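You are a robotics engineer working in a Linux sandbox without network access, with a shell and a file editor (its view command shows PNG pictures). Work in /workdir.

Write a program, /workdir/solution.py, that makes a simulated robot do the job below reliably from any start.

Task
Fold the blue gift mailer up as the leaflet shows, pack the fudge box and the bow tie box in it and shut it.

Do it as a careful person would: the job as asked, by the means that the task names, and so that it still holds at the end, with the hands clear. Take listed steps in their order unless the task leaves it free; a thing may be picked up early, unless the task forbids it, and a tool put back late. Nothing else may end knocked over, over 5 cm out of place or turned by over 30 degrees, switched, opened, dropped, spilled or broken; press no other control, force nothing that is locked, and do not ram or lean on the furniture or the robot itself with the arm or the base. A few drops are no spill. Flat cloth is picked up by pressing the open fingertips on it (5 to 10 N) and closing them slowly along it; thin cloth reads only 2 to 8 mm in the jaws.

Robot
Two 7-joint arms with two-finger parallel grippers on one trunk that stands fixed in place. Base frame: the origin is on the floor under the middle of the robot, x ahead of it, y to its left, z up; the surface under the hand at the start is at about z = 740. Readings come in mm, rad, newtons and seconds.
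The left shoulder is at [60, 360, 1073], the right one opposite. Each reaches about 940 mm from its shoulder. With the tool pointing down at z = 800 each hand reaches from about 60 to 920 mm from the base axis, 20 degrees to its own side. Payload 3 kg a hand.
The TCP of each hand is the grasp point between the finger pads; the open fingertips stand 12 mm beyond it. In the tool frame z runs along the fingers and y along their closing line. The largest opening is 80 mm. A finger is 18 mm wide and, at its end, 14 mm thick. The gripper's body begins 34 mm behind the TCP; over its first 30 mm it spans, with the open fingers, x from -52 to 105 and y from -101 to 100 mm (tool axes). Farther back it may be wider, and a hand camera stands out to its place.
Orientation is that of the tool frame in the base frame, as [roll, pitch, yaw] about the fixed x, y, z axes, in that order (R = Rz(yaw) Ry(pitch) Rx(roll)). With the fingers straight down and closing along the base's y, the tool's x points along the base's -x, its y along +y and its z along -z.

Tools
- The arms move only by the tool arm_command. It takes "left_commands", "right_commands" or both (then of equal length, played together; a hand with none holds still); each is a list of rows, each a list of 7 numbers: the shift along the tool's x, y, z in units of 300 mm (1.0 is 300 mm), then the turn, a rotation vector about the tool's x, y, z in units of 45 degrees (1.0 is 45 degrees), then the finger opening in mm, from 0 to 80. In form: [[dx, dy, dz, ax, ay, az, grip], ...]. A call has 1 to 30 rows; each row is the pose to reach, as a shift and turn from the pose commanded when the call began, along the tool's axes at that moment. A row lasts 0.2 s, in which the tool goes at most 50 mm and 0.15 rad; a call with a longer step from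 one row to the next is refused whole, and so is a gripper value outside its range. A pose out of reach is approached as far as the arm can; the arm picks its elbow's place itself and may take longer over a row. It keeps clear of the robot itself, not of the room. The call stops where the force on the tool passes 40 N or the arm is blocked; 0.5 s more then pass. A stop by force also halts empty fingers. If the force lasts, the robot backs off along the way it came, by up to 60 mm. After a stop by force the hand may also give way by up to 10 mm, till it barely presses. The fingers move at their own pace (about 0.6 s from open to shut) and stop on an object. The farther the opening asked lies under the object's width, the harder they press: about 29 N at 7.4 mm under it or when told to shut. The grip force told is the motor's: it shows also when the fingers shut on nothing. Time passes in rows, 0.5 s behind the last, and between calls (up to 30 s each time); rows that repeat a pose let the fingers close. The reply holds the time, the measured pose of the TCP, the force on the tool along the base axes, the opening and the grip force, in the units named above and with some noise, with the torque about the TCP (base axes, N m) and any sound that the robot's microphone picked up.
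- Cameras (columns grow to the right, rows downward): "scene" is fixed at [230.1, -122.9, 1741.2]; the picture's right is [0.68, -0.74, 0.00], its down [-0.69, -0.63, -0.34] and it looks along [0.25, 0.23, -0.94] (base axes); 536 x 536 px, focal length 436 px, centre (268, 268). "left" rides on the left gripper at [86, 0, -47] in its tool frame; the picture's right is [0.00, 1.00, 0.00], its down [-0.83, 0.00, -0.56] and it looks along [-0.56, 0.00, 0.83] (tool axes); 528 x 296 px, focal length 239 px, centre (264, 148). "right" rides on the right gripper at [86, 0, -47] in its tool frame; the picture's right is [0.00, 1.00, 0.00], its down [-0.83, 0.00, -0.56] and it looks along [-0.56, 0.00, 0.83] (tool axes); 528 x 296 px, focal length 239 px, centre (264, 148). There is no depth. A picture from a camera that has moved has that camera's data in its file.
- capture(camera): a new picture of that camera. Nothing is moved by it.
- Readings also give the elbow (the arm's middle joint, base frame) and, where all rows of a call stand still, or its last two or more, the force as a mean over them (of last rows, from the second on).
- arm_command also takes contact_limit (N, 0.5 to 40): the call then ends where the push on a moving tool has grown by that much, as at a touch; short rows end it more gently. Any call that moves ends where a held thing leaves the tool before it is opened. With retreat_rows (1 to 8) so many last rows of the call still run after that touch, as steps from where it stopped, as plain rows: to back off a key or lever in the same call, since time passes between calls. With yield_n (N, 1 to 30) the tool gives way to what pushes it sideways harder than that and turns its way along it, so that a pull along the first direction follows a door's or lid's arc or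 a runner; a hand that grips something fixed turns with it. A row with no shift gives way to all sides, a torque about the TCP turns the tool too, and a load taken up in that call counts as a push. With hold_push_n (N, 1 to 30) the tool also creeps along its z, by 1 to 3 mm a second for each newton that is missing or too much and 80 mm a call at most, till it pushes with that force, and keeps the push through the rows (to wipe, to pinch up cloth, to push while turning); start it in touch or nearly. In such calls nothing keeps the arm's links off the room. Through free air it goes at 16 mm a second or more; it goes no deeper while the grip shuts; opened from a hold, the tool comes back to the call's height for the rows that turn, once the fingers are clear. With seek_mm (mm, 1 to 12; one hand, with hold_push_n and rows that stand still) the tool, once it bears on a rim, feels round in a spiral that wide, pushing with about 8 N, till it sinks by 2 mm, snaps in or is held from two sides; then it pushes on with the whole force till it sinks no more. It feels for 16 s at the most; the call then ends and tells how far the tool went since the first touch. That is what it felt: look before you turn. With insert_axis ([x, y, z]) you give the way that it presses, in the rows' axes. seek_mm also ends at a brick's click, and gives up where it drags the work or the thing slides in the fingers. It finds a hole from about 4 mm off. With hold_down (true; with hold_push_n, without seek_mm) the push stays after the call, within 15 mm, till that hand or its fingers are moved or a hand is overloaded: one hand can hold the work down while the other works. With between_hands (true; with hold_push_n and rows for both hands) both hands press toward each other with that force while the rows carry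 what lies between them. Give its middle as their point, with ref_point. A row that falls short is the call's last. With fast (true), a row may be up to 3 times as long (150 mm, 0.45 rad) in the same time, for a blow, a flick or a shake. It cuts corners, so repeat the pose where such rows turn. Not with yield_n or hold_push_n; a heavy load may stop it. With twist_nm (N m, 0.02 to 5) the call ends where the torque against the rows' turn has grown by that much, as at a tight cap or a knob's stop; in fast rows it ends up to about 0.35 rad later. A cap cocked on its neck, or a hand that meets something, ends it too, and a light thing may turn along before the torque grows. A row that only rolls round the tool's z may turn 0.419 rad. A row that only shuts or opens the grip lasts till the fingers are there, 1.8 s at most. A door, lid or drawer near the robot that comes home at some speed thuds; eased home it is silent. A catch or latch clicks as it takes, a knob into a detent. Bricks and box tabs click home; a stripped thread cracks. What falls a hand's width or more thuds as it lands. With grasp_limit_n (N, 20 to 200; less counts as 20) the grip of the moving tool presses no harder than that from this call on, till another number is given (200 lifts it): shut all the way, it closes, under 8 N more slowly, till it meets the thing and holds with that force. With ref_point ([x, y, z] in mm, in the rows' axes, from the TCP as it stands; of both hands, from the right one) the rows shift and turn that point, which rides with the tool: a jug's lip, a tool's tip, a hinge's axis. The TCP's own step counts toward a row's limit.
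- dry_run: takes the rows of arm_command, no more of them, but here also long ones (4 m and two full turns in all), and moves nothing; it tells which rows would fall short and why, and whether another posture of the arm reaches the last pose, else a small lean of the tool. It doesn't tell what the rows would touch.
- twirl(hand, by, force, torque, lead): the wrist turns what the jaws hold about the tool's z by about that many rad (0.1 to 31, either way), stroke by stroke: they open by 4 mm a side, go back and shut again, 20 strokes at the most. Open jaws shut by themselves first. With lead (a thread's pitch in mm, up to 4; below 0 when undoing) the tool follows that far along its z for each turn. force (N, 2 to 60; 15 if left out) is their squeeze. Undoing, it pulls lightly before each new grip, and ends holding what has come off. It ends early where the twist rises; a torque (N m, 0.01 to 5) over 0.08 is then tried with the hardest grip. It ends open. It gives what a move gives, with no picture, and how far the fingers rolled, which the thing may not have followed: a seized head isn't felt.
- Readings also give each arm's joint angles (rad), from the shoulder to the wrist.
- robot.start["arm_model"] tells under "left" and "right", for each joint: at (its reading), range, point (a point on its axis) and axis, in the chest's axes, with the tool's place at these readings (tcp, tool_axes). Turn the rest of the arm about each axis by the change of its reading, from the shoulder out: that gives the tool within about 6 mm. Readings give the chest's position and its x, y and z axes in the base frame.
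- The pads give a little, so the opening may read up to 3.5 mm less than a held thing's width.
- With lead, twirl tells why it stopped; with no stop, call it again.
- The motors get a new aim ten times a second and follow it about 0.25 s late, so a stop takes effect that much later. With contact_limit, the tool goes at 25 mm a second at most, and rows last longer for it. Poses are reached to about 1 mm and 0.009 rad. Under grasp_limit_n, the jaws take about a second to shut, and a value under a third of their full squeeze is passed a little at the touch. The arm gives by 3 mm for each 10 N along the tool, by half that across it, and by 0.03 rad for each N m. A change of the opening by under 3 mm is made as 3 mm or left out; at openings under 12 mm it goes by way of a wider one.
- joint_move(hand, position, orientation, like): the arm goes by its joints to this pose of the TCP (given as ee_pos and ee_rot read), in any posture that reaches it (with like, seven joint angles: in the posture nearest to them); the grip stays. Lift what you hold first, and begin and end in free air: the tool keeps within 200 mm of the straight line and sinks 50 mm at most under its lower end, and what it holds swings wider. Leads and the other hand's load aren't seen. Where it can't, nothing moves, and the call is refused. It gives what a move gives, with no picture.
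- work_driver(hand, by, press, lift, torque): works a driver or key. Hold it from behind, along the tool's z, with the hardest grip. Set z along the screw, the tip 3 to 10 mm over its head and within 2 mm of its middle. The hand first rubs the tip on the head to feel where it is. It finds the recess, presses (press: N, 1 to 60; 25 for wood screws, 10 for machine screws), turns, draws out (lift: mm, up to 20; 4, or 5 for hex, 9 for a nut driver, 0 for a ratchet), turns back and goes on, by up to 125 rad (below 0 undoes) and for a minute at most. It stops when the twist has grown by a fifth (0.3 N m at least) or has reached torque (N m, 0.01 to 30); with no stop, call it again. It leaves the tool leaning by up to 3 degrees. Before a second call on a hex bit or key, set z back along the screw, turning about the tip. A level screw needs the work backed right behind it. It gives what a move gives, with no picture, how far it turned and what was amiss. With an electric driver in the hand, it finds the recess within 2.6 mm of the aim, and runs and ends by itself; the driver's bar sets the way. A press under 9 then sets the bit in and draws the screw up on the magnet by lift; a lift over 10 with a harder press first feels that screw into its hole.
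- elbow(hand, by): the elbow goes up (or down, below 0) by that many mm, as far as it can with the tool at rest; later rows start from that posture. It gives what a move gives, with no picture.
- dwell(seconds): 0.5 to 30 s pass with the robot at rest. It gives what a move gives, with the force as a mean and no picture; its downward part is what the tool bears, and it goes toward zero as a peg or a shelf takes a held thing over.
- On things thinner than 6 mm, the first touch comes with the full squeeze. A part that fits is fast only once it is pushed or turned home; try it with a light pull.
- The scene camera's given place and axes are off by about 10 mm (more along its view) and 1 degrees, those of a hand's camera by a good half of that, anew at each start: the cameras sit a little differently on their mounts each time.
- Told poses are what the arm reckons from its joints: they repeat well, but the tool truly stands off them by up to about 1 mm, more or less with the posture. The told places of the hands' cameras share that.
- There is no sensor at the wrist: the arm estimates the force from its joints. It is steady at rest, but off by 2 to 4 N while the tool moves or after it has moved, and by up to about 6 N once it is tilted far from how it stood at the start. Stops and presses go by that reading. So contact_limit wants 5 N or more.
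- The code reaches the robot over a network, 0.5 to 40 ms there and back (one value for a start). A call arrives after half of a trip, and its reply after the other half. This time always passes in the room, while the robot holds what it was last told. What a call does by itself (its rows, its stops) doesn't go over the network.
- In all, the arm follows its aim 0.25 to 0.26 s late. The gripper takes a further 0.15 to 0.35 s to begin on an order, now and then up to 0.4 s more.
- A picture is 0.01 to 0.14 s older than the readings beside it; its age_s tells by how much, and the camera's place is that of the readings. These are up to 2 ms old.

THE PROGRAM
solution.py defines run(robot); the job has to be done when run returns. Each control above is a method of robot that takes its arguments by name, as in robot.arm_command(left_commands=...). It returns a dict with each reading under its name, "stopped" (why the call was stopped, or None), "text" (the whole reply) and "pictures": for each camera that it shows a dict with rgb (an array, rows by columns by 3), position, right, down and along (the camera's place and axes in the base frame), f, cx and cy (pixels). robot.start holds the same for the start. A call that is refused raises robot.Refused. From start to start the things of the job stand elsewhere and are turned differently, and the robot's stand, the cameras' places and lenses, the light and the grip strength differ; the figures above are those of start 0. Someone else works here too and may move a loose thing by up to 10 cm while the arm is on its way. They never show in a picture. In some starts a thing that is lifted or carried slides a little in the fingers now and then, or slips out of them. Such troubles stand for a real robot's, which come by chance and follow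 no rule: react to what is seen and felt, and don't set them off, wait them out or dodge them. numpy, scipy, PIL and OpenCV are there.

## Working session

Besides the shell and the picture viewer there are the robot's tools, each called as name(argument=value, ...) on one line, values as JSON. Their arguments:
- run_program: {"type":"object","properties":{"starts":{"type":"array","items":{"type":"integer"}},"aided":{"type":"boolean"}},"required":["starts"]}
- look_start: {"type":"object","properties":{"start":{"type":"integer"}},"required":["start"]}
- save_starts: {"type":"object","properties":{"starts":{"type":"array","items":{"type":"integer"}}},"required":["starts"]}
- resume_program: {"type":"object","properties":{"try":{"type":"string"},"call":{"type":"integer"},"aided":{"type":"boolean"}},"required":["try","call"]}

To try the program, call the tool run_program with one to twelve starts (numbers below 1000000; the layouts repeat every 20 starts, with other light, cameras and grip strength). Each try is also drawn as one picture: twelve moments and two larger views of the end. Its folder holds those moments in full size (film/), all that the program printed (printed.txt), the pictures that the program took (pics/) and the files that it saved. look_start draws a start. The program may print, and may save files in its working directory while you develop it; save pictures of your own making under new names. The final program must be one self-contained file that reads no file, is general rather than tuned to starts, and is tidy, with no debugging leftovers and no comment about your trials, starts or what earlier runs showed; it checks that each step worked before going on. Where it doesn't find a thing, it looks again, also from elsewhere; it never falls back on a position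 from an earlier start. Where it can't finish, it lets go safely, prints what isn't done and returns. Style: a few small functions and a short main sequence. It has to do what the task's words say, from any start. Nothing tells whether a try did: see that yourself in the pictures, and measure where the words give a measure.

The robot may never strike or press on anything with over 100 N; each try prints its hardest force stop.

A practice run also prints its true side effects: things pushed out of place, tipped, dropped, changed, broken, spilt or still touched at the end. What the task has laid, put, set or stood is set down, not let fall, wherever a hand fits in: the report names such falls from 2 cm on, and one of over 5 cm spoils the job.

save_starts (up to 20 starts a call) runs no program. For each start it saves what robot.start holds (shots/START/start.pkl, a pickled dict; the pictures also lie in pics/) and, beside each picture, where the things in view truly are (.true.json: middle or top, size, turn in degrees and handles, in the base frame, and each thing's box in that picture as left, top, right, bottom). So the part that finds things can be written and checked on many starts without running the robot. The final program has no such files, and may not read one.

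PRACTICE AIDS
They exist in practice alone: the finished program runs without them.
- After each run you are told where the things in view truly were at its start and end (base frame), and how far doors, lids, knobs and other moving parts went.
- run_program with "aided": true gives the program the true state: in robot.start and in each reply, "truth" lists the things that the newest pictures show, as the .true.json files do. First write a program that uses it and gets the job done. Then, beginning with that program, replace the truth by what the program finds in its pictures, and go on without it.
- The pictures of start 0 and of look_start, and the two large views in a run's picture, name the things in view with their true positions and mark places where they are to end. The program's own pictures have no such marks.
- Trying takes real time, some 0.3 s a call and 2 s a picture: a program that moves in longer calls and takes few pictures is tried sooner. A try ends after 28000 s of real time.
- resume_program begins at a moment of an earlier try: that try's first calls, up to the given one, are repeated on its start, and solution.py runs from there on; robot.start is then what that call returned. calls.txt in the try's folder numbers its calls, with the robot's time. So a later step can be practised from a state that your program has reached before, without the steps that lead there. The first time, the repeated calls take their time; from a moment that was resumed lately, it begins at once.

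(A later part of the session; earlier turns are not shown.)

resume_program(try="051_start12", call=202, aided=true)

```text
start 12: the program ran to its end; ended at 350 s after 53 calls; force stops 0; side effects: post box flap is still touched; picture: runs/054_start12/film.png
truly, at the start (base frame, mm): blue gift mailer middle [453.0, 1.0, 741.0], turned -92.0 degrees; fudge box middle [481.0, -343.0, 749.0], turned 102.0 degrees; blue gift mailer inside top [457.0, 1.0, 743.0], turned -92.0 degrees; bow tie box middle [493.0, 328.0, 749.0], turned 135.0 degrees; blue gift mailer left inner wall middle [459.0, 195.0, 741.0], turned to 0.0 degrees (shut 90.0, open 0.0); blue gift mailer left back ear middle [543.0, 114.0, 741.0], turned to 0.0 degrees (shut 90.0, open 0.0); blue gift mailer left wall top middle [458.0, 161.0, 741.0], turned to 0.0 degrees (shut 90.0, open 0.0); blue gift mailer left outer wall middle [457.0, 126.0, 741.0], turned to -0.0 degrees (shut 90.0, open 0.0); blue gift mailer right inner wall middle [448.0, -193.0, 741.0], turned to 0.0 degrees (shut 90.0, open 0.0); blue gift mailer left lid wing middle [631.0, 101.0, 741.0], turned to 0.0 degrees (shut 90.0, open 0.0); blue gift mailer right lid wing middle [625.0, -109.0, 741.0], turned to 0.0 degrees (shut 90.0, open 0.0); blue gift mailer right back ear middle [537.0, -116.0, 741.0], turned to 0.0 degrees (shut 90.0, open 0.0); blue gift mailer right wall top middle [449.0, -159.0, 741.0], turned to 0.0 degrees (shut 90.0, open 0.0); blue gift mailer right outer wall middle [450.0, -124.0, 741.0], turned to -0.0 degrees (shut 90.0, open 0.0); blue gift mailer left front ear middle [370.0, 118.0, 741.0], turned to -0.0 degrees (shut 90.0, open 0.0); blue gift mailer back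 wall middle [541.0, -1.0, 741.0], turned to -0.0 degrees (shut 90.0, open 0.0)
truly, at the end (base frame, mm): blue gift mailer middle [455.0, -2.0, 742.0], turned -93.0 degrees; fudge box middle [481.0, -343.0, 749.0], turned 102.0 degrees; blue gift mailer inside top [459.0, -3.0, 743.0], turned -93.0 degrees; blue gift mailer tuck flap middle [518.0, -5.0, 942.0], turned to 1.7 degrees (shut 90.0, open 0.0); blue gift mailer right lid wing middle [501.0, -107.0, 860.0], turned to 29.3 degrees (shut 90.0, open 0.0); blue gift mailer right inner wall middle [450.0, -98.0, 812.0], turned to 72.6 degrees (shut 90.0, open 0.0); blue gift mailer right wall top middle [448.0, -128.0, 800.0], turned to 31.0 degrees (shut 90.0, open 0.0); blue gift mailer right front ear middle [412.0, -93.0, 777.0], turned to 82.5 degrees (shut 90.0, open 0.0); blue gift mailer right outer wall middle [449.0, -112.0, 769.0], turned to 59.2 degrees (shut 90.0, open 0.0); blue gift mailer right back ear middle [484.0, -96.0, 774.0], turned to 84.3 degrees (shut 90.0, open 0.0); blue gift mailer lid middle [518.0, -5.0, 859.0], turned to 4.2 degrees (shut 90.0, open 0.0); blue gift mailer left lid wing middle [523.0, 100.0, 859.0], turned to 0.2 degrees (shut 90.0, open 0.0); blue gift mailer front wall middle [392.0, 1.0, 772.0], turned to 78.2 degrees (shut 90.0, open 0.0); blue gift mailer back wall middle [514.0, -5.0, 773.0], turned to 84.8 degrees (shut 90.0, open 0.0); blue gift mailer left back ear middle [494.0, 90.0, 774.0], turned to 81.0 degrees (shut 90.0, open 0.0); blue gift mailer left front ear middle [420.0, 100.0, 776.0], turned to 66.4 degrees (shut 90.0, open 0.0)
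truly, parts that move: blue gift mailer left inner wall turns from 90 (shut) to 0 (open) degrees: 0 at the start, 0 to 14 on the way, 14 at the end; blue gift mailer left back ear turns from 90 (shut) to 0 (open) degrees: 0 at the start, 0 to 81.1 on the way, 81 at the end; blue gift mailer left wall top turns from 90 (shut) to 0 (open) degrees: 0 at the start, -0.5 to 0 on the way, -0.5 at the end; blue gift mailer left outer wall turns from 90 (shut) to 0 (open) degrees: -0 at the start, -0 to 0.5 on the way, 0.5 at the end; blue gift mailer right inner wall turns from 90 (shut) to 0 (open) degrees: 0 at the start, 0 to 122.9 on the way, 72.6 at the end; blue gift mailer left lid wing turns from 90 (shut) to 0 (open) degrees: 0 at the start, 0 to 0.2 on the way, 0.2 at the end; blue gift mailer right lid wing turns from 90 (shut) to 0 (open) degrees: 0 at the start, 0 to 38.3 on the way, 29.3 at the end; blue gift mailer right back ear turns from 90 (shut) to 0 (open) degrees: 0 at the start, 0 to 106 on the way, 84.3 at the end
posture left 55 44 0.018 [1.42, -0.78, -1.26, 2.6, -0.88, 1.05, 0.77]
flap 2.9 57 [-0.36, 1.17, 1.15, 1.34, -0.35, 1.42, -0.83]
swing [ 1.2  0.9 -2.4] 71 ([461.0, -1.0, 742.0], -93.0, 0) bw=69 fw=77 rbe=79 rfe=82 riw=16 row=45 rwt=1
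bear [ 2.6 -1.8  7.1] 3
END r1 t 326.5
swing [2.7 2.  9.7] 90 ([457.0, 1.0, 741.0], -93.0, 0) bw=81 fw=76 l=10 rbe=106 rfe=99 riw=39 row=92 rwt=34
bear [2.8 1.9 9.7] 0
[ 0.2 -0.9  0.9] [-0.5 -0.8  0.7] [ 2.7  2.  10. ]4 ([457.0, 1.0, 741.0], -93.0, 0) bw=81 fw=76 l=10 rfe=99 riw=39 row=92 rwt=34
[0.1 1.1 2.6] [-0.8 -0.4  1. ] [ 2.3  1.4 11.1]5 ([457.0, 1.0, 741.0], -93.0, 0) bw=82 fw=76 l=9 rfe=91 riw=56 row=88 rwt=62
[-0.2  4.2  7.9] [-0.7  1.2  3.3] [ 2.6  0.6 11.1]6 ([457.0, 0.0, 741.0], -93.0, 0) bw=82 fw=76 l=9 rfe=89 riw=96 row=89 rwt=51
[ 0.3  6.7 15. ] [-0.4  3.   5.9] [ 2.3 -1.4 11.3]7 ([457.0, -1.0, 741.0], -93.0, 0) bw=83 fw=76 l=8 rfe=89 riw=112 row=90 rwt=49
[2.  7.8 6.7] [-0.2  2.5  3.8] [ 1.8 -3.1  9.9]w15 ([457.0, -2.0, 741.0], -93.0, 0) bw=83 fw=77 l=8 rfe=89 riw=114 row=90 rwt=50
11.6 17.3[-0.2  5.1  4.4] [0.  1.3 2.5] [ 1.7 -3.5  9.9]w8 ([457.0, -2.0, 741.0], -93.0, 0) bw=83 fw=78 l=8 rfe=90 riw=123 row=90 rwt=51
STOP stopped in row 5 (right hand): the force on the tool changed by as much as was asked; the commanded pose now lies on the row's line, as far along as t
[-12. -89.  30.] 11.0[-0.5  1.7  0.8] [0. 0. 0.] [2.7 0.  1.2]dn ([456.0, -2.0, 742.0], -93.0, 0) bw=83 fw=79 l=8 rfe=90 riw=123 row=90 rwt=52
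out ([455.0, -2.0, 742.0], -93.0, 0) bw=85 fw=78 l=4 rbe=84 rfe=82 riw=73 row=59 rwt=31 tf=2
END r2 t 350.3
```

```bash
cd /workdir; cat dev/go.sh; cat dev/lib0.py; cat dev/st.py
```

```text
#!/bin/bash
# usage: go.sh "s0 s1" [extra files] : builds solution.py running those stages
cd /workdir; { cat dev/lib0.py dev/st.py $2; echo "def main(b):"; for s in $1; do echo "    $s(b); b.last=b.r.dwell(seconds=.5); print('END $s t',b.last['clock'])"; done; } > solution.py; python3 -m py_compile solution.py
import numpy as np, cv2, pickle
from scipy.spatial.transform import Rotation as Rot, Slerp
np.set_printoptions(precision=1,suppress=True,linewidth=200)
def unit(v):
    v=np.asarray(v,float); return v/np.linalg.norm(v)
def Rz(a): return Rot.from_euler('z',a,degrees=True).as_matrix()
def Ry(a): return Rot.from_euler('y',a,degrees=True).as_matrix()
def Rx(a): return Rot.from_euler('x',a,degrees=True).as_matrix()
DOWN=np.diag([-1.,1,-1])
CAM_P=np.array([86.,0,-47]); CAM_R=np.array([[0,1,0],[-0.83,0,-0.56],[-0.56,0,0.83]]).T
CAM_R=Rot.from_matrix(CAM_R).as_matrix()
H=('left','right')
class Halt(Exception): pass
class Bot:
    def __init__(s,robot):
        s.r=robot; s.last=robot.start; s.cmd={}; s.grip={}
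        for h in H: s.sync(h); s.grip[h]=min(80,s.last[h+'_width'])
    def meas(s,h):
        return np.array(s.last[h+'_ee_pos'],float),Rot.from_euler('xyz',s.last[h+'_ee_rot']).as_matrix()
    def sync(s,h): s.cmd[h]=s.meas(h)
    def go(s,goals,speed=45,turn=0.14,hold=0,**kw):
        """goals: hand -> list of (p,R,grip); same length"""
        n=len(next(iter(goals.values())))
        rows={h:[] for h in goals}
        cur={h:s.cmd[h]+(s.grip[h],) for h in goals}
        for i in range(n):
            nxt={}
            k=1
            for h in goals:
                p,R,g=goals[h][i]
                p=cur[h][0] if p is None else np.array(p,float); R=cur[h][1] if R is None else R; g=cur[h][2] if g is None else g
                nxt[h]=(p,R,g)
                k=max(k,np.linalg.norm(p-cur[h][0])/speed,Rot.from_matrix(cur[h][1].T@R).magnitude()/turn)
            k=int(np.ceil(k-1e-6))
            for h in goals:
                p0,R0,g0=cur[h]; p,R,g=nxt[h]; rv=Rot.from_matrix(R0.T@R).as_rotvec()
                for j in range(1,k+1):
                    rows[h].append((p0+(p-p0)*j/k,R0@Rot.from_rotvec(rv*j/k).as_matrix(),g))
            cur=nxt
        for h in goals: rows[h]+=[rows[h][-1]]*hold
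        N=len(next(iter(rows.values())))
        for a in range(0,N,30):
            args={}
            for h in goals:
                p0,R0=s.cmd[h]
                args[h+'_commands']=[[float(x) for x in np.r_[R0.T@(p-p0)/300,Rot.from_matrix(R0.T@R).as_rotvec()/(np.pi/4),g]] for p,R,g in rows[h][a:a+30]]
            s.last=s.r.arm_command(**args,**kw)
            for h in goals:
                p,R,g=rows[h][a:a+30][-1]; s.cmd[h]=(p,R); s.grip[h]=g
            note=[l for l in s.last['text'].split('\n') if l.split(':')[0] not in s.last and not l.startswith('stopped')] + [f'{k}={v}' for k,v in s.last.items() if not any(w in k for w in ('left','right','chest','clock','text','stopped','truth','pictures','stops so far'))]
            if note: print('NOTE',' | '.join(note)[:300])
            if s.last['stopped']:
                print('STOP',s.last['stopped'][:150])
                for h in goals: s.sync(h)
                if 'contact_limit' not in kw and 'left the tool' not in s.last['stopped']: raise Halt()
                break
            for h in goals:
                e=s.meas(h)[0]-s.cmd[h][0]; er=Rot.from_matrix(s.meas(h)[1].T@s.cmd[h][1]).magnitude()
                if np.linalg.norm(e)>14 or er>.09: 
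                    print('SHORT',h,e,round(er,2),s.last[h+'_force'],s.last[h+'_joint angles']); p,R=s.cmd[h]; p0,R0=s.meas(h)
                    print(s.r.dry_run(**{h+'_commands':[[float(x) for x in np.r_[R0.T@(p-p0)/300,Rot.from_matrix(R0.T@R).as_rotvec()/(np.pi/4),s.grip[h]]]]})['text'][:400]); raise Halt()
        return s.last
    def mv(s,h,p=None,R=None,g=None,**kw): return s.go({h:[(p,R,g)]},**kw)
    def snap(s,cam,name=None):
        r=s.r.capture(camera=cam); s.shot=r; pic=r['pictures'][cam]
        if name:
            cv2.imwrite(name+'.png',pic['rgb'][:,:,::-1]); pickle.dump(r,open(name+'.pkl','wb'))
        return pic
    def show(s,tag=''):
        for h in H:
            p,R=s.meas(h)
            print(tag,h,'t',s.last['clock'],'p',p,'err',p-s.cmd[h][0],'F',s.last[h+'_force'],'w',s.last[h+'_width'])
def truth(r): return {t['name'].replace('blue gift mailer ',''):t for t in r['truth']}

TIP=12.
class Fr:
    def __init__(s,c,yaw): s.c=np.array([c[0],c[1],740.]); s.M=Rz(yaw)
    def pose(s,tip,R,g=None,off=(0,0,0)):
        """tool pose with the tool point (off from the tip centre) at tip, both in the mailer frame"""
        Rw=s.M@R; return s.c+s.M@np.array(tip,float)-Rw@(np.array([0,0,TIP])+off),Rw,g
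    def loc(s,b,h):
        p,R=b.meas(h); return s.M.T@(p+R[:,2]*TIP-s.c)
MUTE=set()
def angs(b,tag,cams=('scene',),names=None):
    T={}
    for c in cams:
        b.snap(c); T.update(truth(b.shot))
    m=T.get('blue gift mailer')
    short=lambda n:''.join(w[0] for w in n.split())
    print(tag,m and (m['centre'],m['yaw'],m['tilt']),' '.join(f"{short(n)}={t['now']:.0f}" for n,t in sorted(T.items()) if 'now' in t and abs(t['now'])>0.5 and short(n) not in MUTE))
    return T

def tool(cam,lx=0,ly=0): return Rx(-ly)@Ry(lx)@Rz(cam)@DOWN
def finger(F,pt,R,w,side,out=0,ox=0):
    """pose with the pad corner (or `out` mm outside it) of the finger lying toward `side` at pt"""
    k=np.sign((R.T@np.array(side,float))[1]); return F.pose(pt,R,w,off=(ox,k*(w/2+out),0))
def cs(a): return np.cos(np.radians(a)),np.sin(np.radians(a))
def frame(b):
    b.snap('scene'); m=truth(b.shot)['blue gift mailer']; return Fr(m['centre'],m['yaw']+90)
def force(b,F,h): return F.M.T@np.array(b.last[h+'_force'])
def flip_arc(L,a,r_end):
    """pad corner (distance from hinge along the flat panel, height) for panel angle a"""
    c,s=cs(a)
    if a<=45: return (L-4-.03*a)*c,L*s-.7*(1-a/45)
    if a<=90:
        t=(a-45)/45; return (L-5.4*(1-t))*c+1.5*t,L*.707+(r_end+1.5-L*.707)*t
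    return r_end*c+1.5*s,1.5+r_end*s-1.5*c

def run(robot):
    try: main(Bot(robot))
    except Halt: print('halted')
def err(b,F,h): return F.M.T@(b.meas(h)[0]-b.cmd[h][0])

def elbow(b,h,z=1180):
    d=z-b.last[h+'_elbow'][2]
    if abs(d)>25: b.last=b.r.elbow(hand=h,by=float(d)); b.sync(h)
def q(b,h): return np.round(b.last[h+'_joint angles'],2).tolist()
Z=np.array([0,0,1.]); SIDE={'left':1,'right':-1}; OTHER={'left':'right','right':'left'}
def frame(b):
    for c in ('scene','left','right'):
        b.snap(c); m=truth(b.shot).get('blue gift mailer')
        if m: return Fr(m['centre'],m['yaw']+90)
def now(b,name,cams=('scene','left','right')):
    for c in cams:
        b.snap(c); m=truth(b.shot).get(name)
        if m: return m['now']
def calm(b,h,least=.7):
    if b.last[h+'_joint angles'][5]<least: b.last=b.r.elbow(hand=h,by=-120.)
    b.sync(h)
def press(b,h,want,zero):
    for _ in range(4):
        miss=want-(b.last[h+'_force'][2]-zero)
        if abs(miss)<2.5: break
        b.mv(h,b.cmd[h][0]-Z*min(miss*.35,6),speed=3)
def lean(o,deg): return Rot.from_rotvec(np.cross(Z,o)*np.radians(deg)).as_matrix()
def park(b,h,x=450,z=1000): b.mv(h,[x,330*SIDE[h],z])
def raise_edges(b,F,edges,upto,OV=(2,2,2,2)):
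    """edges: hand -> (hinge, outward, length, camera side)"""
    pads={h:padder(F,e[0],e[1],e[3]) for h,e in edges.items()}; L={h:e[2] for h,e in edges.items()}
    def go(path,**kw): b.go({h:[pads[h](u,z,80,3.5) for u,z in path(L[h])] for h in edges},**kw)
    def log(t): print(t,[(round(float(force(b,F,h)[:2]@edges[h][1]),1),round(float(force(b,F,h)[2]),1),round(float(err(b,F,h)[:2]@edges[h][1]),1)) for h in edges],end=' ')
    go(lambda L:[(L+8,70)])
    for h in edges: calm(b,h)
    go(lambda L:[(L+8,10)],speed=25)
    for h in edges: b.sync(h)
    go(lambda L:[(L+8,0)],speed=4); go(lambda L:[(L-OV[0],-.5)],speed=2); log('p')
    for A in upto:
        go(lambda L:[(L*cs(a)[0]+1.2*cs(a)[1]-np.interp(a,(0,27,35,55),OV),L*cs(a)[1]) for a in A],speed=4); log(A[-1]); angs(b,'',('scene',))
    go(lambda L:[(L+8,L*cs(A[-1])[1]),(L+8,70)],speed=15)
def s0(b):
    park(b,'right'); park(b,'left')
    raise_edges(b,frame(b),{'left':((0,163),(0,1),60,0),'right':((0,-163),(0,-1),60,0)},[range(3,49,3)])
    park(b,'right'); park(b,'left'); angs(b,'s0',('scene',))
def hold(b,F,h,x,y,w,want=20):
    s=SIDE[h]; P=lambda z:F.pose([x,y*s,z],tool(-90*s,ly=23*s),w,off=(9,0,0))
    b.go({h:[F.pose([x,(y+40)*s,110],tool(-90*s,ly=23*s),w)]}); calm(b,h,.5); b.go({h:[P(14)]},speed=25); b.sync(h); zero=b.last[h+'_force'][2]
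    b.go({h:[P(-2)]},speed=4); press(b,h,want,zero)
def unhold(b,F,h):
    p=b.cmd[h][0]; b.mv(h,p+16*Z,speed=5); b.mv(h,p+F.M@[0,45*SIDE[h],110],speed=30)
BETA=15
def arc(L,a,d=8):
    """pad corner (out from the hinge, height) that holds a panel at angle a"""
    c,s=cs(a); cb,sb=cs(BETA)
    if a>90-BETA: return (L-d)*c+1.5*s,1.5+(L-d)*s-1.5*c
    pre=1.5*np.clip((50-a)/25,0,1)
    return L*c+1.5*s-d*sb-pre*cb,max(1.5+L*s-1.5*c-d*cb+pre*sb,4.4)
def padder(F,hinge,o,cam):
    o=np.array([*o,0.]); hinge=np.array([*hinge,0.])
    return lambda u,z,w=80,t=BETA:finger(F,hinge+o*u+Z*z,lean(o,t)@tool(cam),w,o)
def flip(b,h,pad,L,upto):
    b.go({h:[pad(L+8,14)]},speed=25); b.sync(h); b.go({h:[pad(L+6,4.4)]},speed=4)
    b.go({h:[pad(*arc(L,a)) for a in np.linspace(10,upto,14)]},speed=6)
def edge_path(L,a,over,beta,d):
    """pad corner for a panel at angle a whose edge is d up the pad"""
    c,s=cs(a); cb,sb=cs(beta); return L*c+1.3*s-d*sb-over*cb,1.3+L*s-1.3*c-d*cb+over*sb*(d>0),80,beta
def face_path(r,a,beta):
    c,s=cs(a); return r*c+1.5*s,1.5+r*s-1.5*c,80,beta
def seat(b,h,pad,L,over):
    b.go({h:[pad(L+8,10,80,3.5)]},speed=25); b.sync(h); b.go({h:[pad(L+8,0,80,3.5)]},speed=4); b.go({h:[pad(L-over,-.3,80,3.5)]},speed=2)
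def log(b,F,h,t,cams=None): print(force(b,F,h),err(b,F,h),force(b,F,OTHER[h]),end=''); angs(b,t,cams or (h,'scene'))
def s1(b):
    F=frame(b); h='right'; pad=padder(F,(-56.6,25),(-1,0),90); L=62.8
    b.go({h:[pad(72,100,80,3.5)]}); calm(b,h); hold(b,F,'left',0,152,76); seat(b,h,pad,L,5); log(b,F,h,'seat')
    P=lambda a:edge_path(L,a,np.interp(a,(0,30,45,60),(5,3,3,0)),np.interp(a,(20,50),(3.5,15)),np.interp(a,(40,75),(0,12)))
    for A in (range(3,19,3),range(21,37,3),range(40,76,5)):
        b.go({h:[pad(*P(a)) for a in A]},speed=6); log(b,F,h,A[-1])
    b.go({h:[pad(*face_path(51,a,15)) for a in (90,100,110,120,130,138)]},speed=6,hold=1); log(b,F,h,138)
    b.go({h:[pad(*face_path(51,a,15)) for a in (120,100,80)]+[pad(28,55),pad(38,120)]},speed=15); angs(b,'s1',(h,))
def s2(b):
    h='right'; F=frame(b); pad=padder(F,(56.6,25),(1,0),90); L=228.9
    b.go({h:[pad(L+8,100,80,3.5)]}); calm(b,h); seat(b,h,pad,L,4.5); log(b,F,h,'seat')
    P=lambda a:edge_path(L,a,np.interp(a,(0,10,40,60),(4.5,5,4,2)),np.interp(a,(15,40),(3.5,15)),np.interp(a,(35,65),(0,16)))
    for A in (range(1,13,1),range(14,31,2),range(33,67,3)):
        b.go({h:[pad(*P(a)) for a in A]},speed=12); log(b,F,h,A[-1])
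    for A in (range(70,121,5),range(125,146,5),(150,)):
        b.go({h:[pad(*face_path(210,a,np.interp(a,(70,120),(15,0)))) for a in A]},speed=20,hold=1); log(b,F,h,A[-1])
    b.go({h:[pad(*face_path(210,a,0)) for a in range(140,69,-10)]+[pad(85,260,80,0)]},speed=30); angs(b,'s2',(h,'scene'))
from scipy.optimize import least_squares
def fk(m,q):
    R=np.eye(3); t=np.zeros(3); pts=[]
    for a,p,ax,qq in zip(m['at'],np.array(m['point']),np.array(m['axis']),q):
        pts.append(R@p+t); Q=Rot.from_rotvec(ax*(qq-a)).as_matrix(); t=R@(p-Q@p)+t; R=R@Q
    return R@m['tcp']+t,R@np.array(m['tool_axes']).T,pts
def swivel(h,P):
    u=unit(P[4]-P[0]); up=unit(Z-u*u[2]); e=P[3]-P[0]
    return np.arctan2(e@np.cross(up,u)*SIDE[h],e@up)
ARM={}
def psi(b,h): return round(np.degrees(swivel(h,fk(ARM[h],b.last[h+'_joint angles'])[2])))
def posture(b,h,p,R,deg):
    m=ARM[h]; lo,hi=np.array(m['range']).T+[[.1],[-.1]]; lo[5]=.2; lo[0],hi[0]=-1.4,1.4; chest=np.array(b.last['chest position'])
    def f(q):
        a,B,P=fk(m,q); return np.r_[(a+chest-p)/50,Rot.from_matrix(B.T@R).as_rotvec()*3,swivel(h,P)-np.radians(deg)]
    best=min((least_squares(f,[0,.4,deg/50,2.2,q5,.9,q7],bounds=(lo,hi),max_nfev=30) for q5 in (-1.3,1.3) for q7 in (-2,.5)),key=lambda r:r.cost)
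    b.last=b.r.joint_move(hand=h,position=p.tolist(),orientation=Rot.from_matrix(R).as_euler('xyz').tolist(),like=best.x.tolist()); b.sync(h)
    if best.cost>1e-3 or abs(psi(b,h)-deg)>8: print('posture',h,deg,psi(b,h),round(best.cost,3),q(b,h))
def stage(b,F,h,R,deg,x=-20):
    p,Rw,_=F.pose([x,290*SIDE[h],210],R); b.mv(h,p); posture(b,h,p,Rw,deg)
ARM.update({'left': {'at': [0.13614, -0.09582, 0.08954, 2.19493, 0.00995, 1.04196, 0.22113], 'range': [[-2.86234, 2.86234], [-1.72788, 1.72788], [-2.86234, 2.86234], [0.10472, 3.03687], [-2.86234, 2.86234], [-0.57596, 3.12414], [-3.64774, 2.07694]], 'point': [[60.0, 360.0, 0.0], [60.0, 360.0, 0.0], [30.1, 364.1, 314.6], [110.1, 345.7, 322.4], [474.1, 263.4, 199.9], [474.1, 263.4, 199.9], [560.0, 244.2, 92.9]], 'axis': [[0.0, 0.0, -1.0], [0.1357, 0.9908, 0.0], [0.0947, -0.013, -0.9954], [0.2233, 0.9747, 0.0085], [-0.8426, 0.1886, 0.5044], [0.2184, 0.9759, -0.0001], [0.0, 0.0001, 1.0]], 'tcp': [560.0, 244.1, -7.1], 'tool_axes': [[-1.0, -0.0009, 0.0], [-0.0009, 1.0, -0.0001], [0.0, -0.0001, -1.0]]}, 'right': {'at': [0.07924, 0.03211, 0.01169, 2.10225, 0.0, 1.00793, 0.08954], 'range': [[-2.86234, 2.86234], [-1.72788, 1.72788], [-2.86234, 2.86234], [0.10472, 3.03687], [-2.86234, 2.86234], [-0.57596, 3.12414], [-3.64774, 2.07694]], 'point': [[60.0, -360.0, 0.0], [60.0, -360.0, 0.0], [70.1, -359.2, 315.8], [152.3, -351.7, 313.2], [519.4, -318.2, 177.7], [519.4, -318.2, 177.7], [606.9, -310.1, 70.7]], 'axis': [[0.0, 0.0, 1.0], [-0.0791, 0.9969, 0.0], [0.0321, 0.0025, 0.9995], [-0.0908, 0.9959, 0.0004], [0.8418, 0.077, -0.5343], [-0.0909, 0.9959, 0.0004], [-0.0009, 0.0003, -1.0]], 'tcp': [606.8, -310.1, -29.3], 'tool_axes': [[-1.0, -0.0014, 0.0009], [-0.0014, 1.0, 0.0003], [-0.0009, 0.0003, -1.0]]}})
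```

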